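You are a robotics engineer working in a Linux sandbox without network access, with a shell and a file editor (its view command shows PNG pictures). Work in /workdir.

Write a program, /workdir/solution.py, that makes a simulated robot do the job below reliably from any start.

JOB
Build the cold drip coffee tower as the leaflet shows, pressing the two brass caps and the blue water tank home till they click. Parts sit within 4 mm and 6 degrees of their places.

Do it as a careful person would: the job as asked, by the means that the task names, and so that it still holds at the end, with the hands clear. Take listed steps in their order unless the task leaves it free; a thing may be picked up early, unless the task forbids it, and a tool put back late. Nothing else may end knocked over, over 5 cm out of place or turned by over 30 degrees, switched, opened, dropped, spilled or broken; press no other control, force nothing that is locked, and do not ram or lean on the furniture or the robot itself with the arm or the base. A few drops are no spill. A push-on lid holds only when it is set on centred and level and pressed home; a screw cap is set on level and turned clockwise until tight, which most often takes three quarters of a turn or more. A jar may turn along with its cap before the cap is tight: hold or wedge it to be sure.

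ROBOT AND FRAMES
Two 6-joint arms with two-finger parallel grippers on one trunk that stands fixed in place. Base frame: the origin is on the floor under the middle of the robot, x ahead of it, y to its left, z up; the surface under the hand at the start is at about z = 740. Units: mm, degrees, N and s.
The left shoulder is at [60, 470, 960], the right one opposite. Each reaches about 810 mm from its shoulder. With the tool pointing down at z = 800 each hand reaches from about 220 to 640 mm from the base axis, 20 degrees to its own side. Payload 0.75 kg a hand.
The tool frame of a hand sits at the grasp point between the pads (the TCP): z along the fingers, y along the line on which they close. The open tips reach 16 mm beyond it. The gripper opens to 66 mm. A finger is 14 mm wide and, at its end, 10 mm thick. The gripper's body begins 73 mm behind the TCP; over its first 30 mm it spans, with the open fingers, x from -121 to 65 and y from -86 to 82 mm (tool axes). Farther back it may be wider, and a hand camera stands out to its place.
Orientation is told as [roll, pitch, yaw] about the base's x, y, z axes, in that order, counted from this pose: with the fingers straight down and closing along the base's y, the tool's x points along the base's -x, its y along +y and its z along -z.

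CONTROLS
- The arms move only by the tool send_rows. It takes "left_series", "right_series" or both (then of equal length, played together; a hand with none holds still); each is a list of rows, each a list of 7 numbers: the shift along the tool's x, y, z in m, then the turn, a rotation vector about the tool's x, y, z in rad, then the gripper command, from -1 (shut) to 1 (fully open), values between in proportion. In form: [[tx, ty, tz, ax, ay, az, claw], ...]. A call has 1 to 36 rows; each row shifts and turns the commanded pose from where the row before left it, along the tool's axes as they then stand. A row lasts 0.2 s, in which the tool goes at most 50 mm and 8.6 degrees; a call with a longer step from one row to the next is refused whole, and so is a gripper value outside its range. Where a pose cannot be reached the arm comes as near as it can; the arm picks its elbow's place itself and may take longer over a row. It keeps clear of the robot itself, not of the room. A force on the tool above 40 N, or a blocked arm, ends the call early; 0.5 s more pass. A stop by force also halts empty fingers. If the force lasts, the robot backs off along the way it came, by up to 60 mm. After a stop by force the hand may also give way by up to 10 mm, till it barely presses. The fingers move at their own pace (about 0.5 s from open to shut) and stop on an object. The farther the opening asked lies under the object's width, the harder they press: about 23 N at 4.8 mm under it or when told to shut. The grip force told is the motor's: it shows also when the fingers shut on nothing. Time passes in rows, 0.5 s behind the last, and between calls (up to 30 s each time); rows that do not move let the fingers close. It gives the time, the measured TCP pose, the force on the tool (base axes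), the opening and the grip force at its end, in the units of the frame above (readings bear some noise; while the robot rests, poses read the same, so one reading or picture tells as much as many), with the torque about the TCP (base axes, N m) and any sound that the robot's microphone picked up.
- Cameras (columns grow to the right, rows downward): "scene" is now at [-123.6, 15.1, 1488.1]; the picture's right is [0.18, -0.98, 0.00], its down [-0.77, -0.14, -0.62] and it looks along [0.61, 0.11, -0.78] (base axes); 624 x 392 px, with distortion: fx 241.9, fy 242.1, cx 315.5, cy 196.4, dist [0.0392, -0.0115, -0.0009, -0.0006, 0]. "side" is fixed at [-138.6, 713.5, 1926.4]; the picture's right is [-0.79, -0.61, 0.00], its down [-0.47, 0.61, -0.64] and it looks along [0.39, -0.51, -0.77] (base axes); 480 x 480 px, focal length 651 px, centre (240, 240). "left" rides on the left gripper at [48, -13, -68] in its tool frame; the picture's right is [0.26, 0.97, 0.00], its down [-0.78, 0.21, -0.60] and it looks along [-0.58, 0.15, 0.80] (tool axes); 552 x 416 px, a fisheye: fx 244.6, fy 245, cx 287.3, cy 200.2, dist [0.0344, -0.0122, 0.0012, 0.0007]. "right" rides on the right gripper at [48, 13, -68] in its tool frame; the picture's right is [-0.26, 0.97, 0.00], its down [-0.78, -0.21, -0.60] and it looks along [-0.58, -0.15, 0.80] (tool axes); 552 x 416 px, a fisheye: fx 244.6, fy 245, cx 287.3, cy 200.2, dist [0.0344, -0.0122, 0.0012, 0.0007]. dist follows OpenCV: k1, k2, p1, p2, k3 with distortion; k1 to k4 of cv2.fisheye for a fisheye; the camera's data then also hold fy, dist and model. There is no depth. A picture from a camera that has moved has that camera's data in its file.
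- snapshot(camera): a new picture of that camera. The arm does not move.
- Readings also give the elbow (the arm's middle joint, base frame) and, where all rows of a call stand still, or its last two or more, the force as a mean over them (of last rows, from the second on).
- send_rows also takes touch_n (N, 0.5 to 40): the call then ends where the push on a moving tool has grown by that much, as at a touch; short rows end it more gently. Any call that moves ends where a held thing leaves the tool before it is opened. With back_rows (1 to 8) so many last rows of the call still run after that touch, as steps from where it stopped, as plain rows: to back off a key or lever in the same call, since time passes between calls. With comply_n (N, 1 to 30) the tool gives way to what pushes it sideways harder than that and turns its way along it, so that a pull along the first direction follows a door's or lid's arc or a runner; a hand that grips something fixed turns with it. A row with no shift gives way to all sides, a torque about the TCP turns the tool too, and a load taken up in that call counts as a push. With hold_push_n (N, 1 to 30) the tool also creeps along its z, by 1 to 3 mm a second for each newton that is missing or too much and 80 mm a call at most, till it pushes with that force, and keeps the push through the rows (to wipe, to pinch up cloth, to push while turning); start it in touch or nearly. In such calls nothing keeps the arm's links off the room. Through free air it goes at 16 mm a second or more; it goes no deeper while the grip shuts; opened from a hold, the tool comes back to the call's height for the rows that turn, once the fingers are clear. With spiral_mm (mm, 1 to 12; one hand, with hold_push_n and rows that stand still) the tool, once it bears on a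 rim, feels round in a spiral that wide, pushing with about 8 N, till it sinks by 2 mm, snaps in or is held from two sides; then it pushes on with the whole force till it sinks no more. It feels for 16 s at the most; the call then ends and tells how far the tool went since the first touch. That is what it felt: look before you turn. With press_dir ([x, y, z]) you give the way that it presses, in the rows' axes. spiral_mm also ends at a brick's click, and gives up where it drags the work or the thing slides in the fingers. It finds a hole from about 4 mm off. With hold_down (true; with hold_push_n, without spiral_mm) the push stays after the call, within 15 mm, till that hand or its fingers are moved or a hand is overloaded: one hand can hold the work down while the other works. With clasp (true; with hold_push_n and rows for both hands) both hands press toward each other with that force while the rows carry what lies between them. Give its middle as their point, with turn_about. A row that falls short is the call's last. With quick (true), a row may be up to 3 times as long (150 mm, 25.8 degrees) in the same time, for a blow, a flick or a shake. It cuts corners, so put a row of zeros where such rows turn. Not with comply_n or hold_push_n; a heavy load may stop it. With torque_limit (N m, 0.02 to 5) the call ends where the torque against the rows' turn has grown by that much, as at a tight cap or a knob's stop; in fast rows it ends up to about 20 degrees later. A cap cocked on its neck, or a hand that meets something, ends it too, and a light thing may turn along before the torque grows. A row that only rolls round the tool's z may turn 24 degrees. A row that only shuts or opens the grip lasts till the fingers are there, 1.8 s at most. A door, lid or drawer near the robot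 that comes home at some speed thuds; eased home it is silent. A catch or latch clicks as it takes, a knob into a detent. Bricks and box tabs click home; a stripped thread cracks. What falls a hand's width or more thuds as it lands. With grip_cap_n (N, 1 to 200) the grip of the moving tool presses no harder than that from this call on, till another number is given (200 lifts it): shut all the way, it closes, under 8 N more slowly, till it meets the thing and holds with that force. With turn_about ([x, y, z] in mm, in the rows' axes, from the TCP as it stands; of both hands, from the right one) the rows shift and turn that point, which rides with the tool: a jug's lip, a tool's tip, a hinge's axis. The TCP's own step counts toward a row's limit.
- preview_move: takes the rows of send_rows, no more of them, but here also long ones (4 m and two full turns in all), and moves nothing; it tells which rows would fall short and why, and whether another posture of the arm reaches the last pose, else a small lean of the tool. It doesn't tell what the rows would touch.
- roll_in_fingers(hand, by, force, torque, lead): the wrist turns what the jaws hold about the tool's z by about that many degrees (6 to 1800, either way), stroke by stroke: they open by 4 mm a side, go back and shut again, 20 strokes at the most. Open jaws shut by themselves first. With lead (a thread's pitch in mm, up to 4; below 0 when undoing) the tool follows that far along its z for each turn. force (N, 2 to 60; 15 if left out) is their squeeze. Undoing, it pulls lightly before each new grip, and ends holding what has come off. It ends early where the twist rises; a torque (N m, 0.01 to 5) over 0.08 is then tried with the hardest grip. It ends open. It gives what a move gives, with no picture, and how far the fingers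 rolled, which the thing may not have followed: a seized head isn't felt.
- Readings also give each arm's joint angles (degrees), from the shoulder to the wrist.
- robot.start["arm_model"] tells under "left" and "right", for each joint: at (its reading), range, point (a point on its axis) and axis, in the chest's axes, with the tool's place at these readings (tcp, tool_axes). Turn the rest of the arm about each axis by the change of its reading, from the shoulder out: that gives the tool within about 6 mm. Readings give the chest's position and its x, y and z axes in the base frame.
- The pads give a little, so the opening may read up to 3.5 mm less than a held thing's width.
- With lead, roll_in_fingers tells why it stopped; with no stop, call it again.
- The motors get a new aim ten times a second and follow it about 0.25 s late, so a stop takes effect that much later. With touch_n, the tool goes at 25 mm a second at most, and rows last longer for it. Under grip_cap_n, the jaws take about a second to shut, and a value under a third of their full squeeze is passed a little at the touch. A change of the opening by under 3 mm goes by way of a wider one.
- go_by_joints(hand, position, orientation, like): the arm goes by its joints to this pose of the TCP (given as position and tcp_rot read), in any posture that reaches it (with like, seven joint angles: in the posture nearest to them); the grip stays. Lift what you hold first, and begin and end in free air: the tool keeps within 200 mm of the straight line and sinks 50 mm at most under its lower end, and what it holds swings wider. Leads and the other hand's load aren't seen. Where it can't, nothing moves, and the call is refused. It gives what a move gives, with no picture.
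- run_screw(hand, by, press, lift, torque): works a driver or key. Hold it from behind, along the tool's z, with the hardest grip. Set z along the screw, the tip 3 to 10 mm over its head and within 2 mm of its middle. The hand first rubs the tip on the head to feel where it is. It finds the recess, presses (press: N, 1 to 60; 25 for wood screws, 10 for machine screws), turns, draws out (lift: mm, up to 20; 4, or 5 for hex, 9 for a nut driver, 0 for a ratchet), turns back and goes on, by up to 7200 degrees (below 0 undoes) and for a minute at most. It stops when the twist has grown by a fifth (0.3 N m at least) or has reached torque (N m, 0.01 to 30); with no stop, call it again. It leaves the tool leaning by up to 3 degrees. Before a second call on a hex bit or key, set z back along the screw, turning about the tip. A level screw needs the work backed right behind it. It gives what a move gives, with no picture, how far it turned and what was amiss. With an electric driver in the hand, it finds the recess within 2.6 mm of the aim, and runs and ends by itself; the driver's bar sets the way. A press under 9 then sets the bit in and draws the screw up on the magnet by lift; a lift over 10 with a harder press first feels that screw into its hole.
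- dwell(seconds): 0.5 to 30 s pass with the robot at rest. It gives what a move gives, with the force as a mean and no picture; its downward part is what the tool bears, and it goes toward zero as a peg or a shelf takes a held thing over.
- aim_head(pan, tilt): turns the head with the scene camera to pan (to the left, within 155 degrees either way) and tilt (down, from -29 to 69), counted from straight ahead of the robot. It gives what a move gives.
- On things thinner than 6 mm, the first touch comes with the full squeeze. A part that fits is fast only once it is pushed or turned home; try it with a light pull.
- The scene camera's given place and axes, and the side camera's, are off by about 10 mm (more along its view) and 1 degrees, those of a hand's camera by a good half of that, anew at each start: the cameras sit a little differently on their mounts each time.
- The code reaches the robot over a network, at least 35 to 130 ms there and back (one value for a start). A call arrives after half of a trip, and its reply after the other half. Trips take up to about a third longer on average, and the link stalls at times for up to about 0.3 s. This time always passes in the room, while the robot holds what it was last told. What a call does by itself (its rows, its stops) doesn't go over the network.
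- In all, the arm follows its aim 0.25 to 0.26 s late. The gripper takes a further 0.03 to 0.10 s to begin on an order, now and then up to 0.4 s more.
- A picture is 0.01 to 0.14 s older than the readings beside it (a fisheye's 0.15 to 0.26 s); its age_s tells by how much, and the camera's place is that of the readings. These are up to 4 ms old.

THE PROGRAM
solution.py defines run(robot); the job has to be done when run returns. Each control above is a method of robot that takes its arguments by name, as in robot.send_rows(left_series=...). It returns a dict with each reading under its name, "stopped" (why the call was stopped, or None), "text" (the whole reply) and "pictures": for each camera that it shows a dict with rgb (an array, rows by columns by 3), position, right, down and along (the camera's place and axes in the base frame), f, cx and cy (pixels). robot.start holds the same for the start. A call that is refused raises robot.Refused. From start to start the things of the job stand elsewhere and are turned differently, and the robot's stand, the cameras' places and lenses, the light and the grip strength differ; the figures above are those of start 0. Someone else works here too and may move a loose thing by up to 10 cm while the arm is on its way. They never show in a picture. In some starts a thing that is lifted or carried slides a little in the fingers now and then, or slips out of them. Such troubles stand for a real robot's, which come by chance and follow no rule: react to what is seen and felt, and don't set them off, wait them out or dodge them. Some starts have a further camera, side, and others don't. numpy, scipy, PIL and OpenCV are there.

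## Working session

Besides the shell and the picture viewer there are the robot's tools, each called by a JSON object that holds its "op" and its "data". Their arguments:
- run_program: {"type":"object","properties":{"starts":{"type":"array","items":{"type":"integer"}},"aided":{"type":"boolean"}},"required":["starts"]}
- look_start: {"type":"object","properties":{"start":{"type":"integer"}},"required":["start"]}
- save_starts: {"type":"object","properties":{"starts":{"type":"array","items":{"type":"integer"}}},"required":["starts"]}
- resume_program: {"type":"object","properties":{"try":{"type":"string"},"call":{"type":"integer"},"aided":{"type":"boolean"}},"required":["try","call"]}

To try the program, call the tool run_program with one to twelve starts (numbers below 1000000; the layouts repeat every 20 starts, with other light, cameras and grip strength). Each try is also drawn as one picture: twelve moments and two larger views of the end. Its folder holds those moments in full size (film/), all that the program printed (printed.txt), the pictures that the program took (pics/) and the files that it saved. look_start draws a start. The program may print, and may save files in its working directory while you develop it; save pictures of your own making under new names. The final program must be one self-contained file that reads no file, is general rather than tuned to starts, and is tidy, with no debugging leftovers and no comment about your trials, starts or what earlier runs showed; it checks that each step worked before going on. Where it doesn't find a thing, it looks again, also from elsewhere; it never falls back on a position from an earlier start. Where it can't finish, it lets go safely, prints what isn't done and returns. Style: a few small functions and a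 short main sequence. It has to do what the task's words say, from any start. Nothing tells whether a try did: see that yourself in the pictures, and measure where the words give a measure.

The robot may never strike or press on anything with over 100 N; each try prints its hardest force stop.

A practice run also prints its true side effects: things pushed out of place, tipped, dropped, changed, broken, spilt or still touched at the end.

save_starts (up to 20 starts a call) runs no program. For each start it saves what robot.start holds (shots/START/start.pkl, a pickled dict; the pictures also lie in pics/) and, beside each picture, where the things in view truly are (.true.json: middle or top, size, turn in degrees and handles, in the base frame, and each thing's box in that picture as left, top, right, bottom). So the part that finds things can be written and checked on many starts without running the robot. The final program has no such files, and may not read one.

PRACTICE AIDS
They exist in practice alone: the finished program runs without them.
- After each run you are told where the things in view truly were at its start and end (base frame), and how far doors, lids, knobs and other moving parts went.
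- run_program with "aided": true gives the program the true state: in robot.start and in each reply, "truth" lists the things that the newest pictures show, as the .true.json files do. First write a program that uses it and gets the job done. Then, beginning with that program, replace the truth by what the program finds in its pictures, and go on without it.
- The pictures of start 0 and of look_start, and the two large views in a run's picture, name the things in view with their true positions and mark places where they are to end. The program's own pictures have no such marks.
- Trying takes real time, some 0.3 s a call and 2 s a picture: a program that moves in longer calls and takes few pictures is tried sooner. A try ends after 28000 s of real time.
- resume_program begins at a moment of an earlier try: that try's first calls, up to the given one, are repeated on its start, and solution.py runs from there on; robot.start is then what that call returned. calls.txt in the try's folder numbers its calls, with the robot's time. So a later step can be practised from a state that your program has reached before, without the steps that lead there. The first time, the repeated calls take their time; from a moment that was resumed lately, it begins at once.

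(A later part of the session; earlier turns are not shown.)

{"op": "run_program", "data": {"starts": [468,469,470,471,472,473,474,475,476,477,478,479], "aided": true}}

```text
start 468: the program ran to its end; ended at 1464 s after 755 calls; force stops 0; side effects: none; picture: runs/054_start468/film.png
truly, at the start (base frame, mm): coffee tower base middle [420.0, -103.0, 759.0], turned 82.0 degrees; dark tower post middle [616.0, 314.0, 811.0], turned -74.0 degrees; pale tower post middle [648.0, 202.0, 802.0], turned -74.0 degrees; dark tower post middle [632.0, 258.0, 811.0], turned -74.0 degrees; pale tower post middle [663.0, 146.0, 802.0], turned -74.0 degrees; dark tower shelf middle [485.0, -367.0, 758.0], turned -96.0 degrees; pale tower shelf middle [575.0, -376.0, 758.0], turned -96.0 degrees; small glass beaker middle [365.0, 147.0, 775.0], turned 152.0 degrees; amber coffee funnel middle [397.0, 331.0, 770.0], turned 145.0 degrees; steel filter disc middle [377.0, 55.0, 754.0], turned 123.0 degrees; white drip dish middle [465.0, 206.0, 748.0], turned -13.0 degrees; brass drip nozzle middle [309.0, -119.0, 757.0], turned 59.0 degrees; wooden tank lid middle [561.0, 46.0, 753.0], turned 178.0 degrees; brass post cap middle [341.0, -488.0, 750.0], turned -37.0 degrees; brass post cap middle [564.0, -28.0, 750.0], turned 150.0 degrees; blue water tank middle [291.0, -296.0, 776.0], turned -40.0 degrees
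truly, at the end (base frame, mm): coffee tower base middle [420.0, -103.0, 759.0], turned 82.0 degrees; dark tower post middle [410.0, -175.0, 819.0], turned -49.0 degrees; pale tower post middle [410.0, -175.0, 911.0], turned -170.0 degrees; dark tower post middle [431.0, -32.0, 819.0], turned -94.0 degrees; pale tower post middle [431.0, -32.0, 911.0], turned -110.0 degrees; dark tower shelf middle [421.0, -103.0, 856.0], turned -98.0 degrees; pale tower shelf middle [420.0, -103.0, 945.0], turned -98.0 degrees; small glass beaker middle [421.0, -104.0, 795.0], turned 24.0 degrees; amber coffee funnel middle [421.0, -104.0, 873.0], turned -141.0 degrees; steel filter disc middle [421.0, -104.0, 880.0], turned 156.0 degrees; white drip dish middle [421.0, -103.0, 904.0], turned -127.0 degrees; brass drip nozzle middle [421.0, -102.0, 948.0], turned -93.0 degrees; wooden tank lid middle [420.0, -103.0, 1033.0], turned -166.0 degrees; brass post cap middle [410.0, -175.0, 960.0], turned 11.0 degrees; brass post cap middle [431.0, -32.0, 960.0], turned 48.0 degrees; blue water tank middle [421.0, -102.0, 991.0], turned -27.0 degrees

start 469: the program ran to its end; ended at 1622 s after 813 calls; force stops 0; side effects: none; picture: runs/054_start469/film.png
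truly, at the start (base frame, mm): coffee tower base middle [473.0, -77.0, 759.0], turned -179.0 degrees; dark tower post middle [384.0, 205.0, 811.0], turned -89.0 degrees; pale tower post middle [387.0, 89.0, 802.0], turned -89.0 degrees; dark tower post middle [386.0, 147.0, 811.0], turned -89.0 degrees; pale tower post middle [389.0, 31.0, 802.0], turned -89.0 degrees; dark tower shelf middle [457.0, -480.0, 758.0], turned -97.0 degrees; pale tower shelf middle [546.0, -490.0, 758.0], turned -97.0 degrees; small glass beaker middle [283.0, 196.0, 775.0], turned 116.0 degrees; amber coffee funnel middle [306.0, 54.0, 770.0], turned -128.0 degrees; steel filter disc middle [437.0, 328.0, 754.0], turned -37.0 degrees; white drip dish middle [616.0, 188.0, 748.0], turned -97.0 degrees; brass drip nozzle middle [533.0, -222.0, 757.0], turned 171.0 degrees; wooden tank lid middle [264.0, -69.0, 753.0], turned 73.0 degrees; brass post cap middle [295.0, -181.0, 750.0], turned 147.0 degrees; brass post cap middle [402.0, -335.0, 750.0], turned 92.0 degrees; blue water tank middle [428.0, -264.0, 776.0], turned -16.0 degrees
truly, at the end (base frame, mm): coffee tower base middle [473.0, -77.0, 759.0], turned -179.0 degrees; dark tower post middle [546.0, -76.0, 819.0], turned 145.0 degrees; pale tower post middle [545.0, -76.0, 911.0], turned -109.0 degrees; dark tower post middle [402.0, -78.0, 819.0], turned -93.0 degrees; pale tower post middle [402.0, -77.0, 911.0], turned -88.0 degrees; dark tower shelf middle [474.0, -76.0, 856.0], turned -179.0 degrees; pale tower shelf middle [474.0, -77.0, 945.0], turned -180.0 degrees; small glass beaker middle [473.0, -77.0, 795.0], turned -14.0 degrees; amber coffee funnel middle [475.0, -77.0, 873.0], turned -132.0 degrees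; steel filter disc middle [476.0, -77.0, 880.0], turned -25.0 degrees; white drip dish middle [475.0, -78.0, 904.0], turned -142.0 degrees; brass drip nozzle middle [474.0, -77.0, 948.0], turned -125.0 degrees; wooden tank lid middle [475.0, -77.0, 1033.0], turned 14.0 degrees; brass post cap middle [402.0, -77.0, 960.0], turned 126.0 degrees; brass post cap middle [545.0, -76.0, 960.0], turned 16.0 degrees; blue water tank middle [474.0, -77.0, 991.0], turned 68.0 degrees

start 470: the program ran to its end; ended at 1628 s after 963 calls; force stops 0; side effects: tower cap1 is still touched; picture: runs/054_start470/film.png
truly, at the start (base frame, mm): coffee tower base middle [384.0, -84.0, 759.0], turned 34.0 degrees; dark tower post middle [570.0, 326.0, 811.0], turned -90.0 degrees; pale tower post middle [570.0, 210.0, 802.0], turned -90.0 degrees; dark tower post middle [570.0, 268.0, 811.0], turned -90.0 degrees; pale tower post middle [570.0, 152.0, 802.0], turned -90.0 degrees; dark tower shelf middle [503.0, -358.0, 758.0], turned -89.0 degrees; pale tower shelf middle [593.0, -357.0, 758.0], turned -89.0 degrees; small glass beaker middle [379.0, 316.0, 775.0], turned 123.0 degrees; amber coffee funnel middle [365.0, 129.0, 770.0], turned -30.0 degrees; steel filter disc middle [451.0, 99.0, 754.0], turned -20.0 degrees; white drip dish middle [547.0, 81.0, 748.0], turned 88.0 degrees; brass drip nozzle middle [485.0, -225.0, 757.0], turned 165.0 degrees; wooden tank lid middle [676.0, 200.0, 753.0], turned 129.0 degrees; brass post cap middle [564.0, -11.0, 750.0], turned -91.0 degrees; brass post cap middle [350.0, -224.0, 750.0], turned 23.0 degrees; blue water tank middle [329.0, -361.0, 776.0], turned 105.0 degrees
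truly, at the end (base frame, mm): coffee tower base middle [384.0, -84.0, 759.0], turned 34.0 degrees; dark tower post middle [443.0, -44.0, 819.0], turned -147.0 degrees; pale tower post middle [444.0, -44.0, 911.0], turned -106.0 degrees; dark tower post middle [324.0, -124.0, 819.0], turned -100.0 degrees; pale tower post middle [324.0, -124.0, 911.0], turned -139.0 degrees; dark tower shelf middle [384.0, -85.0, 856.0], turned -146.0 degrees; pale tower shelf middle [384.0, -83.0, 946.0], turned -146.0 degrees; small glass beaker middle [384.0, -83.0, 795.0], turned 162.0 degrees; amber coffee funnel middle [383.0, -85.0, 873.0], turned -35.0 degrees; steel filter disc middle [383.0, -86.0, 880.0], turned -17.0 degrees; white drip dish middle [383.0, -85.0, 904.0], turned 37.0 degrees; brass drip nozzle middle [490.0, -221.0, 753.0], turned 165.0 degrees; wooden tank lid middle [676.0, 200.0, 753.0], turned 129.0 degrees; brass post cap middle [564.0, -11.0, 750.0], turned -91.0 degrees; brass post cap middle [310.0, -473.0, 1044.0], turned 141.0 degrees; blue water tank middle [329.0, -361.0, 776.0], turned 105.0 degrees

start 471: the program ran to its end; ended at 1414 s after 663 calls; force stops 0; side effects: none; picture: runs/054_start471/film.png
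truly, at the start (base frame, mm): coffee tower base middle [431.0, -59.0, 759.0], turned 176.0 degrees; dark tower post middle [666.0, 286.0, 811.0], turned -106.0 degrees; pale tower post middle [634.0, 175.0, 802.0], turned -106.0 degrees; dark tower post middle [650.0, 230.0, 811.0], turned -106.0 degrees; pale tower post middle [618.0, 119.0, 802.0], turned -106.0 degrees; dark tower shelf middle [538.0, -414.0, 758.0], turned -90.0 degrees; pale tower shelf middle [628.0, -415.0, 758.0], turned -90.0 degrees; small glass beaker middle [618.0, -138.0, 775.0], turned 136.0 degrees; amber coffee funnel middle [392.0, 388.0, 770.0], turned 91.0 degrees; steel filter disc middle [483.0, 352.0, 754.0], turned 35.0 degrees; white drip dish middle [592.0, -13.0, 748.0], turned -21.0 degrees; brass drip nozzle middle [450.0, -248.0, 757.0], turned -76.0 degrees; wooden tank lid middle [470.0, 184.0, 753.0], turned 74.0 degrees; brass post cap middle [402.0, -183.0, 750.0], turned 104.0 degrees; brass post cap middle [451.0, -169.0, 750.0], turned -67.0 degrees; blue water tank middle [628.0, -228.0, 776.0], turned -101.0 degrees
truly, at the end (base frame, mm): coffee tower base middle [504.0, -54.0, 759.0], turned 177.0 degrees; dark tower post middle [373.0, 30.0, 751.0], turned 129.0 degrees; pale tower post middle [532.0, 130.0, 751.0], turned -77.0 degrees; dark tower post middle [527.0, 62.0, 799.0], turned 178.0 degrees; pale tower post middle [503.0, -54.0, 810.0], turned 49.0 degrees; dark tower shelf middle [593.0, 101.0, 763.0], turned -156.0 degrees; pale tower shelf middle [628.0, -415.0, 758.0], turned -90.0 degrees; small glass beaker middle [430.0, -59.0, 795.0], turned 79.0 degrees; amber coffee funnel middle [384.0, 164.0, 765.0], turned -45.0 degrees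; steel filter disc middle [409.0, 119.0, 752.0], turned 160.0 degrees; white drip dish middle [326.0, 181.0, 748.0], turned -109.0 degrees; brass drip nozzle middle [450.0, -248.0, 757.0], turned -76.0 degrees; wooden tank lid middle [480.0, 189.0, 753.0], turned 85.0 degrees; brass post cap middle [402.0, -183.0, 750.0], turned 104.0 degrees; brass post cap middle [451.0, -169.0, 750.0], turned -67.0 degrees; blue water tank middle [628.0, -228.0, 776.0], turned -101.0 degrees

start 472: the program ran to its end; ended at 1437 s after 753 calls; force stops 0; side effects: none; picture: runs/054_start472/film.png
truly, at the start (base frame, mm): coffee tower base middle [400.0, 14.0, 759.0], turned -130.0 degrees; dark tower post middle [527.0, 366.0, 811.0], turned -90.0 degrees; pale tower post middle [526.0, 250.0, 802.0], turned -90.0 degrees; dark tower post middle [527.0, 308.0, 811.0], turned -90.0 degrees; pale tower post middle [526.0, 192.0, 802.0], turned -90.0 degrees; dark tower shelf middle [503.0, -321.0, 758.0], turned -95.0 degrees; pale tower shelf middle [593.0, -329.0, 758.0], turned -95.0 degrees; small glass beaker middle [665.0, 59.0, 775.0], turned -82.0 degrees; amber coffee funnel middle [574.0, 29.0, 770.0], turned 34.0 degrees; steel filter disc middle [340.0, 428.0, 754.0], turned 94.0 degrees; white drip dish middle [354.0, 238.0, 748.0], turned 85.0 degrees; brass drip nozzle middle [507.0, -165.0, 757.0], turned 76.0 degrees; wooden tank lid middle [675.0, 165.0, 753.0], turned -6.0 degrees; brass post cap middle [355.0, -465.0, 750.0], turned 113.0 degrees; brass post cap middle [451.0, -151.0, 750.0], turned -63.0 degrees; blue water tank middle [349.0, -211.0, 776.0], turned -65.0 degrees
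truly, at the end (base frame, mm): coffee tower base middle [400.0, 14.0, 759.0], turned -130.0 degrees; dark tower post middle [354.0, -41.0, 819.0], turned -147.0 degrees; pale tower post middle [446.0, 69.0, 911.0], turned -114.0 degrees; dark tower post middle [446.0, 69.0, 819.0], turned -126.0 degrees; pale tower post middle [354.0, -42.0, 911.0], turned -142.0 degrees; dark tower shelf middle [399.0, 14.0, 856.0], turned -130.0 degrees; pale tower shelf middle [400.0, 14.0, 945.0], turned -130.0 degrees; small glass beaker middle [400.0, 13.0, 795.0], turned -5.0 degrees; amber coffee funnel middle [399.0, 15.0, 873.0], turned 33.0 degrees; steel filter disc middle [399.0, 14.0, 880.0], turned 47.0 degrees; white drip dish middle [399.0, 14.0, 904.0], turned 63.0 degrees; brass drip nozzle middle [401.0, 14.0, 948.0], turned 92.0 degrees; wooden tank lid middle [675.0, 165.0, 753.0], turned -6.0 degrees; brass post cap middle [446.0, 69.0, 960.0], turned -92.0 degrees; brass post cap middle [354.0, -42.0, 960.0], turned -31.0 degrees; blue water tank middle [279.0, -204.0, 768.0], turned -107.0 degrees

start 473: the program ran to its end; ended at 1115 s after 608 calls; force stops 0; side effects: none; picture: runs/054_start473/film.png
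truly, at the start (base frame, mm): coffee tower base middle [426.0, -81.0, 759.0], turned -10.0 degrees; dark tower post middle [557.0, 268.0, 811.0], turned -98.0 degrees; pale tower post middle [542.0, 153.0, 802.0], turned -98.0 degrees; dark tower post middle [549.0, 211.0, 811.0], turned -98.0 degrees; pale tower post middle [534.0, 96.0, 802.0], turned -98.0 degrees; dark tower shelf middle [504.0, -398.0, 758.0], turned -97.0 degrees; pale tower shelf middle [594.0, -409.0, 758.0], turned -97.0 degrees; small glass beaker middle [374.0, 60.0, 775.0], turned -136.0 degrees; amber coffee funnel middle [444.0, 178.0, 770.0], turned -9.0 degrees; steel filter disc middle [431.0, 284.0, 754.0], turned -17.0 degrees; white drip dish middle [661.0, 179.0, 748.0], turned 12.0 degrees; brass drip nozzle middle [464.0, -249.0, 757.0], turned 175.0 degrees; wooden tank lid middle [604.0, 380.0, 753.0], turned -121.0 degrees; brass post cap middle [342.0, -194.0, 750.0], turned 31.0 degrees; brass post cap middle [421.0, -185.0, 750.0], turned 63.0 degrees; blue water tank middle [297.0, -445.0, 776.0], turned 16.0 degrees
truly, at the end (base frame, mm): coffee tower base middle [427.0, -81.0, 759.0], turned -10.0 degrees; dark tower post middle [356.0, -69.0, 820.0], turned -96.0 degrees; pale tower post middle [545.0, 140.0, 802.0], turned -101.0 degrees; dark tower post middle [498.0, -94.0, 820.0], turned -39.0 degrees; pale tower post middle [539.0, 83.0, 802.0], turned -96.0 degrees; dark tower shelf middle [427.0, -81.0, 857.0], turned 170.0 degrees; pale tower shelf middle [594.0, -409.0, 758.0], turned -97.0 degrees; small glass beaker middle [428.0, -81.0, 795.0], turned -158.0 degrees; amber coffee funnel middle [428.0, -82.0, 873.0], turned -109.0 degrees;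 steel filter disc middle [430.0, -83.0, 880.0], turned -132.0 degrees; white drip dish middle [606.0, 151.0, 748.0], turned 6.0 degrees; brass drip nozzle middle [464.0, -249.0, 757.0], turned 175.0 degrees; wooden tank lid middle [604.0, 380.0, 753.0], turned -121.0 degrees; brass post cap middle [342.0, -194.0, 750.0], turned 31.0 degrees; brass post cap middle [421.0, -185.0, 750.0], turned 63.0 degrees; blue water tank middle [297.0, -445.0, 776.0], turned 16.0 degrees

start 474: the program ran to its end; ended at 1511 s after 819 calls; force stops 0; side effects: none; picture: runs/054_start474/film.png
truly, at the start (base frame, mm): coffee tower base middle [422.0, -30.0, 759.0], turned 142.0 degrees; dark tower post middle [556.0, 327.0, 811.0], turned -90.0 degrees; pale tower post middle [556.0, 211.0, 802.0], turned -90.0 degrees; dark tower post middle [556.0, 269.0, 811.0], turned -90.0 degrees; pale tower post middle [556.0, 153.0, 802.0], turned -90.0 degrees; dark tower shelf middle [482.0, -367.0, 758.0], turned -84.0 degrees; pale tower shelf middle [572.0, -359.0, 758.0], turned -84.0 degrees; small glass beaker middle [429.0, 132.0, 775.0], turned 141.0 degrees; amber coffee funnel middle [383.0, 279.0, 770.0], turned 36.0 degrees; steel filter disc middle [484.0, 289.0, 754.0], turned 17.0 degrees; white drip dish middle [448.0, 403.0, 748.0], turned 163.0 degrees; brass drip nozzle middle [553.0, -198.0, 757.0], turned 20.0 degrees; wooden tank lid middle [650.0, 247.0, 753.0], turned 72.0 degrees; brass post cap middle [336.0, -215.0, 750.0], turned 61.0 degrees; brass post cap middle [290.0, -188.0, 750.0], turned -75.0 degrees; blue water tank middle [312.0, -373.0, 776.0], turned -23.0 degrees
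truly, at the end (base frame, mm): coffee tower base middle [422.0, -30.0, 759.0], turned 142.0 degrees; dark tower post middle [366.0, 15.0, 819.0], turned -92.0 degrees; pale tower post middle [365.0, 15.0, 911.0], turned -110.0 degrees; dark tower post middle [479.0, -74.0, 819.0], turned -88.0 degrees; pale tower post middle [479.0, -74.0, 911.0], turned -161.0 degrees; dark tower shelf middle [422.0, -29.0, 856.0], turned -38.0 degrees; pale tower shelf middle [422.0, -29.0, 945.0], turned 142.0 degrees; small glass beaker middle [422.0, -31.0, 795.0], turned 129.0 degrees; amber coffee funnel middle [424.0, -29.0, 873.0], turned -94.0 degrees; steel filter disc middle [423.0, -28.0, 880.0], turned -17.0 degrees; white drip dish middle [423.0, -30.0, 904.0], turned 81.0 degrees; brass drip nozzle middle [423.0, -28.0, 948.0], turned 46.0 degrees; wooden tank lid middle [423.0, -29.0, 1033.0], turned 42.0 degrees; brass post cap middle [365.0, 15.0, 960.0], turned 87.0 degrees; brass post cap middle [479.0, -74.0, 960.0], turned -63.0 degrees; blue water tank middle [423.0, -28.0, 991.0], turned 90.0 degrees

start 475: the program ran to its end; ended at 673 s after 380 calls; force stops 0; side effects: none; picture: runs/054_start475/film.png
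truly, at the start (base frame, mm): coffee tower base middle [476.0, -115.0, 759.0], turned -89.0 degrees; dark tower post middle [509.0, 332.0, 811.0], turned -73.0 degrees; pale tower post middle [542.0, 221.0, 802.0], turned -73.0 degrees; dark tower post middle [525.0, 277.0, 811.0], turned -73.0 degrees; pale tower post middle [558.0, 166.0, 802.0], turned -73.0 degrees; dark tower shelf middle [489.0, -374.0, 758.0], turned -91.0 degrees; pale tower shelf middle [579.0, -376.0, 758.0], turned -91.0 degrees; small glass beaker middle [357.0, 126.0, 775.0], turned 83.0 degrees; amber coffee funnel middle [544.0, 40.0, 770.0], turned 17.0 degrees; steel filter disc middle [398.0, 41.0, 754.0], turned -168.0 degrees; white drip dish middle [695.0, 205.0, 748.0], turned -155.0 degrees; brass drip nozzle middle [336.0, -147.0, 757.0], turned 15.0 degrees; wooden tank lid middle [454.0, 424.0, 753.0], turned 78.0 degrees; brass post cap middle [340.0, -207.0, 750.0], turned 48.0 degrees; brass post cap middle [289.0, -361.0, 750.0], turned -148.0 degrees; blue water tank middle [395.0, -476.0, 776.0], turned -13.0 degrees
truly, at the end (base frame, mm): coffee tower base middle [477.0, -115.0, 759.0], turned -89.0 degrees; dark tower post middle [478.0, -187.0, 819.0], turned -100.0 degrees; pale tower post middle [541.0, 221.0, 802.0], turned -73.0 degrees; dark tower post middle [476.0, -43.0, 819.0], turned -86.0 degrees; pale tower post middle [558.0, 165.0, 802.0], turned -73.0 degrees; dark tower shelf middle [477.0, -115.0, 856.0], turned -89.0 degrees; pale tower shelf middle [579.0, -376.0, 758.0], turned -91.0 degrees; small glass beaker middle [478.0, -115.0, 795.0], turned 60.0 degrees; amber coffee funnel middle [477.0, -116.0, 873.0], turned -143.0 degrees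; steel filter disc middle [341.0, -5.0, 754.0], turned -168.0 degrees; white drip dish middle [695.0, 205.0, 748.0], turned -155.0 degrees; brass drip nozzle middle [336.0, -147.0, 757.0], turned 15.0 degrees; wooden tank lid middle [454.0, 424.0, 753.0], turned 78.0 degrees; brass post cap middle [340.0, -207.0, 750.0], turned 48.0 degrees; brass post cap middle [289.0, -361.0, 750.0], turned -148.0 degrees; blue water tank middle [395.0, -476.0, 776.0], turned -13.0 degrees

start 476: the program ran to its end; ended at 742 s after 317 calls; force stops 0; side effects: none; picture: runs/054_start476/film.png
truly, at the start (base frame, mm): coffee tower base middle [366.0, -6.0, 759.0], turned 106.0 degrees; dark tower post middle [556.0, 327.0, 811.0], turned -90.0 degrees; pale tower post middle [556.0, 211.0, 802.0], turned -90.0 degrees; dark tower post middle [556.0, 269.0, 811.0], turned -90.0 degrees; pale tower post middle [556.0, 153.0, 802.0], turned -90.0 degrees; dark tower shelf middle [493.0, -334.0, 758.0], turned -69.0 degrees; pale tower shelf middle [578.0, -303.0, 758.0], turned -69.0 degrees; small glass beaker middle [401.0, 187.0, 775.0], turned 157.0 degrees; amber coffee funnel middle [512.0, -13.0, 770.0], turned -66.0 degrees; steel filter disc middle [679.0, 181.0, 754.0], turned 96.0 degrees; white drip dish middle [600.0, 53.0, 748.0], turned -3.0 degrees; brass drip nozzle middle [366.0, -208.0, 757.0], turned -122.0 degrees; wooden tank lid middle [440.0, 303.0, 753.0], turned -55.0 degrees; brass post cap middle [459.0, -204.0, 750.0], turned -75.0 degrees; brass post cap middle [586.0, -79.0, 750.0], turned 131.0 degrees; blue water tank middle [290.0, -383.0, 776.0], turned -142.0 degrees
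truly, at the end (base frame, mm): coffee tower base middle [366.0, -6.0, 759.0], turned 106.0 degrees; dark tower post middle [386.0, -75.0, 819.0], turned -111.0 degrees; pale tower post middle [556.0, 211.0, 802.0], turned -90.0 degrees; dark tower post middle [345.0, 64.0, 819.0], turned -94.0 degrees; pale tower post middle [556.0, 153.0, 802.0], turned -90.0 degrees; dark tower shelf middle [436.0, -353.0, 753.0], turned -83.0 degrees; pale tower shelf middle [578.0, -303.0, 758.0], turned -69.0 degrees; small glass beaker middle [365.0, -6.0, 795.0], turned 125.0 degrees; amber coffee funnel middle [512.0, -13.0, 770.0], turned -66.0 degrees; steel filter disc middle [679.0, 181.0, 754.0], turned 96.0 degrees; white drip dish middle [600.0, 53.0, 748.0], turned -3.0 degrees; brass drip nozzle middle [366.0, -208.0, 757.0], turned -122.0 degrees; wooden tank lid middle [440.0, 303.0, 753.0], turned -55.0 degrees; brass post cap middle [459.0, -204.0, 750.0], turned -75.0 degrees; brass post cap middle [586.0, -79.0, 750.0], turned 131.0 degrees; blue water tank middle [290.0, -383.0, 776.0], turned -142.0 degrees

start 477: the program ran to its end; ended at 551 s after 273 calls; force stops 0; side effects: none; picture: runs/054_start477/film.png
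truly, at the start (base frame, mm): coffee tower base middle [500.0, -135.0, 759.0], turned -180.0 degrees; dark tower post middle [657.0, 242.0, 811.0], turned -73.0 degrees; pale tower post middle [691.0, 131.0, 802.0], turned -73.0 degrees; dark tower post middle [674.0, 187.0, 811.0], turned -73.0 degrees; pale tower post middle [708.0, 76.0, 802.0], turned -73.0 degrees; dark tower shelf middle [497.0, -353.0, 758.0], turned -91.0 degrees; pale tower shelf middle [587.0, -354.0, 758.0], turned -91.0 degrees; small glass beaker middle [321.0, -118.0, 775.0], turned 83.0 degrees; amber coffee funnel middle [402.0, 274.0, 770.0], turned 119.0 degrees; steel filter disc middle [528.0, 173.0, 754.0], turned 35.0 degrees; white drip dish middle [295.0, 311.0, 748.0], turned -18.0 degrees; brass drip nozzle middle [339.0, 29.0, 757.0], turned 7.0 degrees; wooden tank lid middle [655.0, 427.0, 753.0], turned 44.0 degrees; brass post cap middle [424.0, -232.0, 750.0], turned 8.0 degrees; brass post cap middle [604.0, 5.0, 750.0], turned 170.0 degrees; blue water tank middle [326.0, -409.0, 776.0], turned -38.0 degrees
truly, at the end (base frame, mm): coffee tower base middle [500.0, -135.0, 759.0], turned -180.0 degrees; dark tower post middle [657.0, 242.0, 811.0], turned -73.0 degrees; pale tower post middle [691.0, 131.0, 802.0], turned -73.0 degrees; dark tower post middle [674.0, 187.0, 811.0], turned -73.0 degrees; pale tower post middle [708.0, 76.0, 802.0], turned -73.0 degrees; dark tower shelf middle [497.0, -353.0, 758.0], turned -91.0 degrees; pale tower shelf middle [587.0, -354.0, 758.0], turned -91.0 degrees; small glass beaker middle [362.0, -116.0, 775.0], turned 78.0 degrees; amber coffee funnel middle [402.0, 274.0, 770.0], turned 119.0 degrees; steel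 filter disc middle [528.0, 173.0, 754.0], turned 35.0 degrees; white drip dish middle [295.0, 311.0, 748.0], turned -18.0 degrees; brass drip nozzle middle [339.0, 29.0, 757.0], turned 7.0 degrees; wooden tank lid middle [655.0, 427.0, 753.0], turned 44.0 degrees; brass post cap middle [424.0, -232.0, 750.0], turned 8.0 degrees; brass post cap middle [604.0, 5.0, 750.0], turned 170.0 degrees; blue water tank middle [326.0, -409.0, 776.0], turned -38.0 degrees

start 478: the program ran to its end; ended at 1448 s after 751 calls; force stops 0; side effects: tower bowl broken; picture: runs/054_start478/film.png
truly, at the start (base frame, mm): coffee tower base middle [446.0, -71.0, 759.0], turned 14.0 degrees; dark tower post middle [642.0, 202.0, 811.0], turned -94.0 degrees; pale tower post middle [634.0, 86.0, 802.0], turned -94.0 degrees; dark tower post middle [638.0, 144.0, 811.0], turned -94.0 degrees; pale tower post middle [629.0, 29.0, 802.0], turned -94.0 degrees; dark tower shelf middle [490.0, -395.0, 758.0], turned -87.0 degrees; pale tower shelf middle [580.0, -390.0, 758.0], turned -87.0 degrees; small glass beaker middle [422.0, 350.0, 775.0], turned -96.0 degrees; amber coffee funnel middle [410.0, 77.0, 770.0], turned -83.0 degrees; steel filter disc middle [347.0, 298.0, 754.0], turned -8.0 degrees; white drip dish middle [653.0, 299.0, 748.0], turned -124.0 degrees; brass drip nozzle middle [411.0, -528.0, 757.0], turned 18.0 degrees; wooden tank lid middle [550.0, 86.0, 753.0], turned 95.0 degrees; brass post cap middle [284.0, -371.0, 750.0], turned 105.0 degrees; brass post cap middle [321.0, -276.0, 750.0], turned -6.0 degrees; blue water tank middle [326.0, -364.0, 773.0], turned 93.0 degrees
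truly, at the end (base frame, mm): coffee tower base middle [446.0, -71.0, 759.0], turned 14.0 degrees; dark tower post middle [376.0, -89.0, 820.0], turned -109.0 degrees; pale tower post middle [516.0, -53.0, 911.0], turned -98.0 degrees; dark tower post middle [516.0, -53.0, 820.0], turned -138.0 degrees; pale tower post middle [376.0, -89.0, 911.0], turned -111.0 degrees; dark tower shelf middle [447.0, -71.0, 857.0], turned -166.0 degrees; pale tower shelf middle [446.0, -70.0, 946.0], turned 14.0 degrees; small glass beaker middle [446.0, -71.0, 795.0], turned 148.0 degrees; amber coffee funnel middle [447.0, -70.0, 873.0], turned -95.0 degrees; steel filter disc middle [446.0, -69.0, 880.0], turned -145.0 degrees; white drip dish middle [446.0, -70.0, 904.0], turned -166.0 degrees; brass drip nozzle middle [411.0, -528.0, 757.0], turned 18.0 degrees; wooden tank lid middle [550.0, 86.0, 753.0], turned 95.0 degrees; brass post cap middle [288.0, -373.0, 750.0], turned 107.0 degrees; brass post cap middle [516.0, -53.0, 960.0], turned 97.0 degrees; blue water tank middle [-10330.0, 4648.0, -59970.0], turned -130.0 degrees

start 479: the program ran to its end; ended at 587 s after 251 calls; force stops 0; side effects: none; picture: runs/054_start479/film.png
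truly, at the start (base frame, mm): coffee tower base middle [444.0, -105.0, 759.0], turned -89.0 degrees; dark tower post middle [540.0, 239.0, 811.0], turned -88.0 degrees; pale tower post middle [543.0, 123.0, 802.0], turned -88.0 degrees; dark tower post middle [541.0, 181.0, 811.0], turned -88.0 degrees; pale tower post middle [545.0, 65.0, 802.0], turned -88.0 degrees; dark tower shelf middle [476.0, -368.0, 758.0], turned -90.0 degrees; pale tower shelf middle [566.0, -368.0, 758.0], turned -90.0 degrees; small glass beaker middle [321.0, 34.0, 775.0], turned -157.0 degrees; amber coffee funnel middle [637.0, 6.0, 770.0], turned 56.0 degrees; steel filter disc middle [589.0, 343.0, 754.0], turned -9.0 degrees; white drip dish middle [449.0, 73.0, 748.0], turned 130.0 degrees; brass drip nozzle middle [297.0, -491.0, 757.0], turned -175.0 degrees; wooden tank lid middle [666.0, 135.0, 753.0], turned 42.0 degrees; brass post cap middle [542.0, -145.0, 750.0], turned 39.0 degrees; brass post cap middle [583.0, -190.0, 750.0], turned 106.0 degrees; blue water tank middle [314.0, -129.0, 776.0], turned -63.0 degrees
truly, at the end (base frame, mm): coffee tower base middle [444.0, -105.0, 759.0], turned -89.0 degrees; dark tower post middle [446.0, -177.0, 819.0], turned -32.0 degrees; pale tower post middle [543.0, 123.0, 802.0], turned -88.0 degrees; dark tower post middle [442.0, -33.0, 819.0], turned -95.0 degrees; pale tower post middle [545.0, 65.0, 802.0], turned -88.0 degrees; dark tower shelf middle [447.0, -378.0, 758.0], turned -90.0 degrees; pale tower shelf middle [566.0, -368.0, 758.0], turned -90.0 degrees; small glass beaker middle [444.0, -105.0, 795.0], turned 177.0 degrees; amber coffee funnel middle [637.0, 6.0, 770.0], turned 56.0 degrees; steel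 filter disc middle [589.0, 343.0, 754.0], turned -9.0 degrees; white drip dish middle [449.0, 73.0, 748.0], turned 130.0 degrees; brass drip nozzle middle [297.0, -491.0, 757.0], turned -175.0 degrees; wooden tank lid middle [666.0, 135.0, 753.0], turned 42.0 degrees; brass post cap middle [542.0, -145.0, 750.0], turned 39.0 degrees; brass post cap middle [583.0, -190.0, 750.0], turned 106.0 degrees; blue water tank middle [314.0, -129.0, 776.0], turned -63.0 degrees
```

```bash
cd /workdir; for f in runs/054_*/detail.txt; do echo "== $f"; grep -E '^\*' $f | grep -v -E 'END|slipped$|MOVED' | awk '{k=$3 $4 $5 $6 $7; if (k!=p) print; p=k}' | cut -c3-130 | sed 's/; the commanded.*//' | head -19; done
```

```text
== runs/054_start468/detail.txt
c86 SLIP beaker row 9/24 from [368.5 145.1 739.7] at [384.5 27.3 816.]
c122 found beaker e[3.6 -3.2 0.5] lean 90.9/90 foot -12
c288 SLIP funnel row 12/35 from [401.2 328.2 739.9] at [413.5 179.5 835.2]
c309 found funnel e[2.1 -3. -0.3] lean 61.2/61 foot -12
c429 TEXT heard: thud
c429 SLIP pale post row 6/28 from [650.3 197.2 752.3] at [583.8 199. 886.4]
c440 found pale post e[4.9 -4.7 0.] lean 0.0/0 foot 12
c629 SLIP nozzle row 7/36 from [308.3 -121.8 740.3] at [243.7 -173.1 899.4]
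c641 found nozzle e[1. -2.9 0.3] lean 53.5/50 foot -12
== runs/054_start469/detail.txt
c112 TEXT heard: thud
c112 SLIP dark post row 10/25 from [384.2 209.9 752.1] at [334.5 162.9 935.4]
c131 found dark post e[-1.8 4.2 0.5] lean 0.0/0 foot 0
c262 SLIP filter row 10/15 from [434.6 334.6 740.6] at [316.9 128.7 798.4]
c281 found filter e[-4.2 -4.2 -8.] lean 0.0/28 foot -5
c291 PRINT filter: the fingers did not get hold of it
c297 L112 come_over l j0.4/0.0 filter 0.53/202 d13.6/0.0 e[-1.3 -0.4 -5.9] lean 0.0/21 foot -4 rel [13.4 -11.4 38.6] [0.2 -0.1 0
c297 PRINT filter: it is not where it was
c306 PRINT filter: the fingers did not get hold of it
c312 L115 come_over l j0.2/0.0 filter 0.89/227 d17.2/0.0 e[-2.4 5.1 0.7] lean 0.0/0 foot 0 rel [23.6 -0.7 37.4] [0. -0. 0.2] op 
c312 PRINT filter: it is not where it was
c466 TEXT heard: thud
c466 SLIP pale shelf row 10/47 from [552.6 -484.3 754.1] at [476.3 -403.1 907.9]
c478 found pale shelf e[5.3 5.2 0.5] lean 0.0/0 foot 14
c488 found pale shelf e[4.7 5.9 0.5] lean 0.0/0 foot 14
c498 found pale shelf e[5.1 5.4 0.5] lean 0.0/0 foot 14
c508 found pale shelf e[5.6 5.7 0.5] lean 0.0/0 foot 14
c518 found pale shelf e[5.3 5.1 0.5] lean 0.0/0 foot 14
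c694 TEXT heard: thud
== runs/054_start470/detail.txt
c80 found beaker e[-3. 0.9 0.] lean 0.0/0 foot 0
c189 SLIP dark shelf row 6/23 from [505.1 -358.5 753.8] at [501.9 -264. 877.]
c208 found dark shelf e[2. 0. 0.5] lean 0.0/0 foot 14
c346 TEXT heard: thud
c346 SLIP dish row 11/25 from [547.6 81.6 740.] at [469.7 -10.4 1001.2]
c366 found dish e[0.3 1.8 0.5] lean 0.0/0 foot 0
c726 PRINT pale shelf: the place is out of reach
c808 TEXT heard: thud
c808 SLIP cap row 8/24 from [351.9 -224. 740.3] at [336.8 -265.9 937.4]
c830 found cap e[1.6 -1.7 -1.] lean 0.0/90 foot -3
c944 L299 line_up r j0.5/0.2 cap 0.50/199 d11.2/35.7 e[-6.6 -5.6 10.] lean 36.9/100 foot 219 off [1.9 -1.3 27.1] mis 36.1 op 19.
c945 PRINT cap: the place is out of reach
c948 PRINT cap: the hand has no room there
c954 PRINT Not done: cap, cap, nozzle, tank, lid (the cap could not be put down).
c956 PRINT cap: the hand has no room there
== runs/054_start471/detail.txt
c114 SLIP beaker row 11/19 from [619.5 -139.2 740.1] at [441.6 -34.6 846.1]
c139 found beaker e[-0.1 -5.9 1.7] lean 87.2/90 foot -11
c224 L86 change_view l j8.8/0.3 dark post 0.81/244 d9.1/0.5 e[-5.4 -6.3 -0.3] lean 0.9/1 foot 57 off [-7. -4.6 37.2] mis 8.4 op 
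c300 SLIP funnel row 7/25 from [391.9 388.8 740.1] at [459.3 298. 831.9]
c322 found funnel e[-0.3 -0.1 0.1] lean 89.7/90 foot -11
c429 TEXT stopped in row 8 (left hand): the held thing left the tool
c430 PRINT dish: stopped in row 8 (left hand): the held thing left the tool
c440 found dish e[0.7 -0.6 0.5] lean 0.0/0 foot 0
c489 TEXT heard: thud
c489 SLIP pale post row 10/23 from [634.2 173.5 751.3] at [551. 50.7 969.1]
c509 found pale post e[1.2 -1.1 -0.3] lean 90.7/90 foot -4
c535 TEXT heard: thud
c537 PRINT pale post: it did not stay there
c554 found pale post e[-4.5 13.6 6.] lean 88.2/101 foot -6
c561 L211 come_over l j0.1/0.1 pale post 0.81/168 d19.6/11.8 e[1.2 -1.3 1.6] lean 99.2/101 foot -6 rel [-19.1 -0.3 54.3] [-0.8 1
c561 PRINT pale post: it is not where it was
c573 TEXT heard: thud
c591 PRINT pale post: it did not stay there
c644 found pale post e[16.9 2.4 -0.4] lean 89.7/90 foot -4
== runs/054_start472/detail.txt
c81 TEXT stopped in row 9 (left hand): the held thing left the tool
c82 PRINT beaker: stopped in row 9 (left hand): the held thing left the tool
c91 found beaker e[-4.5 3.1 0.] lean 0.0/0 foot 0
c136 SLIP dark post row 6/28 from [523.7 369.8 752.] at [402.2 433.2 826.5]
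c159 found dark post e[-2.1 3.8 -0.6] lean 90.0/90 foot -4
c331 SLIP filter row 8/23 from [334.5 431.5 740.1] at [434.7 283.8 860.4]
c354 found filter e[-2.1 3.6 0.] lean 0.0/0 foot 0
c490 TEXT heard: thud
c490 SLIP pale shelf row 9/25 from [590.9 -326.9 753.9] at [527.9 -183.9 918.]
c513 found pale shelf e[-1.5 2.6 0.5] lean 0.0/0 foot 14
c661 TEXT stopped in row 10 (right hand): the held thing left the tool
c662 PRINT tank: stopped in row 10 (right hand): the held thing left the tool
c681 found tank e[-4. 3.1 0.3] lean 90.4/91 foot -12
c693 PRINT tank: the fingers did not get hold of it
c751 PRINT Not done: tank, lid (the tank could not be brought to its place).
== runs/054_start473/detail.txt
c88 L38 take r j1.1/0.1 beaker 0.49/660 d25.3/1.1 e[-23.1 9.8 13.5] lean 1.1/30 foot -7 rel [5.4 -0.2 22.5] [-0.1 -1.3 -0.9] op 
c89 TEXT stopped in row 2 (right hand): the held thing left the tool
c90 PRINT beaker: stopped in row 2 (right hand): the held thing left the tool
c100 found beaker e[1.4 -3.3 0.] lean 0.0/0 foot 0
c224 SLIP dark shelf row 6/31 from [497.7 -403.2 753.9] at [488.9 -362.4 850.1]
c235 found dark shelf e[-6.3 -5.9 0.5] lean 0.0/0 foot 14
c246 TEXT stopped in row 11 (right hand): the held thing left the tool
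c247 PRINT dark shelf: stopped in row 11 (right hand): the held thing left the tool
c256 found dark shelf e[-6.1 -4.9 0.5] lean 0.0/0 foot 14
c297 PRINT funnel: it is not where it was
c316 found funnel e[2.4 -1.6 0.] lean 0.0/0 foot 0
c407 TEXT heard: thud
c407 SLIP dish row 11/31 from [665.6 173.2 739.8] at [536. 106. 969.1]
c426 found dish e[3.8 -5.8 0.5] lean 0.0/0 foot 0
c459 PRINT dish: the hand did not come down on it
c607 PRINT Not done: dish, pale post, pale post, pale shelf, cap, cap, nozzle, tank, lid (the dish could not be brought to its p
== runs/054_start474/detail.txt
c88 SLIP beaker row 9/12 from [433.7 134.8 740.2] at [424.7 -22.7 799.4]
c112 PRINT beaker: it is not where it was
c130 PRINT beaker: the fingers did not get hold of it
c137 PRINT beaker: it is not where it was
c153 found beaker e[6.5 1.7 0.] lean 0.0/0 foot 0
c322 TEXT heard: thud
c322 SLIP funnel row 8/19 from [387.3 282.2 739.8] at [445.6 119.8 870.]
c343 found funnel e[5.5 2.2 -0.4] lean 61.8/61 foot -18
c458 TEXT heard: thud
c458 SLIP pale post row 7/19 from [561.3 215.3 752.1] at [480.2 127.6 910.7]
c477 found pale post e[5.6 1.7 0.] lean 0.0/0 foot 12
c688 SLIP nozzle row 6/23 from [559.8 -195.2 740.3] at [534.2 -227.5 925.1]
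c701 found nozzle e[6.2 2.5 0.] lean 0.0/0 foot 0
== runs/054_start475/detail.txt
c115 TEXT heard: thud
c115 SLIP dark post row 13/26 from [508.9 335.3 752.4] at [446.6 71.2 925.1]
c134 found dark post e[0.6 0.4 -0.3] lean 89.7/90 foot -4
c304 TEXT heard: thud
c304 SLIP filter row 11/20 from [400.6 41.5 741.1] at [406.9 -55.3 964.9]
c312 L118 fell_in r j0.4/0.2 filter 0.63/188 d12.8/18.5 e[128.3 -110.6 135.1] lean 18.5/0 foot 0 off [-8.4 0.5 -11.1] mis 25.9 o
c326 PRINT filter: the fingers did not get hold of it
c379 PRINT Not done: filter, dish, pale post, pale post, pale shelf, cap, cap, nozzle, tank, lid (the filter could not be brough
== runs/054_start476/detail.txt
c80 found filter e[3.8 3.4 0.] lean 0.0/0 foot 0
c85 PRINT beaker: it is not where it was
c104 found beaker e[2.4 4.4 0.] lean 0.0/0 foot 0
c213 TEXT heard: thud
c213 SLIP dark shelf row 11/33 from [496.1 -333.7 753.6] at [470.4 -263.6 905.3]
c233 found dark shelf e[2.9 1.4 0.5] lean 0.0/18 foot 0
c243 PRINT dark shelf: the fingers did not get hold of it
c249 L94 come_over r j0.4/0.1 dark shelf 0.56/211 d28.8/0.1 e[2.9 -4.8 5.6] lean 0.1/18 foot 0 rel [15.6 27.5 50.3] [0.3 0.2 2.3
c249 PRINT dark shelf: it is not where it was
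c299 found dark shelf e[4.5 -0. -8.5] lean 0.0/18 foot 0
c307 found dark shelf e[-1.5 -9.1 -8.5] lean 0.0/18 foot 0
c316 found dark shelf e[-3.4 -6.6 -8.5] lean 0.0/18 foot 0
c316 PRINT Not done: dark shelf, funnel, filter, dish, pale post, pale post, pale shelf, cap, cap, nozzle, tank, lid (the dark s
== runs/054_start477/detail.txt
c80 found dark post e[3.1 -0.3 0.5] lean 0.0/0 foot 12
c88 found dark post e[2.4 -1.9 0.5] lean 0.0/0 foot 12
c96 found pale post e[2.9 -2.1 0.] lean 0.0/0 foot 12
c146 found pale post e[4.1 -1.3 0.] lean 0.0/0 foot 12
c163 found filter e[3.2 -0.9 0.] lean 0.0/0 foot 0
c173 SLIP beaker row 6/11 from [322.7 -119.1 740.2] at [464.3 -133.6 809.5]
c196 PRINT beaker: it is not where it was
c214 PRINT beaker: the fingers did not get hold of it
c272 PRINT Not done: beaker, dark post, dark post, dark shelf, funnel, filter, dish, pale post, pale post, pale shelf, cap, cap,
== runs/054_start478/detail.txt
c82 found tank e[-0.4 -1.1 1.5] lean 38.9/39 foot -16
c128 TEXT heard: thud
c128 SLIP dark post row 8/22 from [646.8 200.5 752.2] at [570.8 133.3 886.6]
c147 found dark post e[4.9 -1.9 0.5] lean 0.0/0 foot 0
c294 TEXT heard: thud
c294 SLIP filter row 7/32 from [351.4 298.8 740.5] at [350.8 248.2 854.3]
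c317 found filter e[4.2 0.1 0.] lean 0.0/0 foot 0
c479 SLIP pale shelf row 6/36 from [579.9 -392.2 754.] at [594. -357.2 902.1]
c488 found pale shelf e[0.2 -2.4 0.5] lean 0.0/0 foot 14
c581 TEXT heard: crash, thud
c581 SLIP tank row 11/43 from [348.9 -366.5 745.7] at [293.1 -329.8 957.6]
c750 PRINT Not done: cap, nozzle, tank, lid (the tank is nowhere to be seen).
== runs/054_start479/detail.txt
c80 found filter e[-1.1 1.8 0.] lean 0.0/0 foot 0
c183 TEXT heard: thud
c183 SLIP dark shelf row 8/21 from [471.5 -368.6 753.9] at [461.9 -267.5 939.1]
c204 found dark shelf e[-4.9 -0.2 0.5] lean 0.0/0 foot 14
c214 found dark shelf e[-4.9 -0.6 0.5] lean 0.0/0 foot 14
c222 found dark shelf e[-4.5 0.1 0.5] lean 0.0/0 foot 14
c231 found dark shelf e[-4.8 -0.2 0.5] lean 0.0/0 foot 14
c240 found dark shelf e[-4.6 -0.4 0.5] lean 0.0/0 foot 14
c250 found dark shelf e[-4.9 -0.3 0.5] lean 0.0/0 foot 14
c250 PRINT Not done: dark shelf, funnel, filter, dish, pale post, pale post, pale shelf, cap, cap, nozzle, tank, lid (the dark s
```

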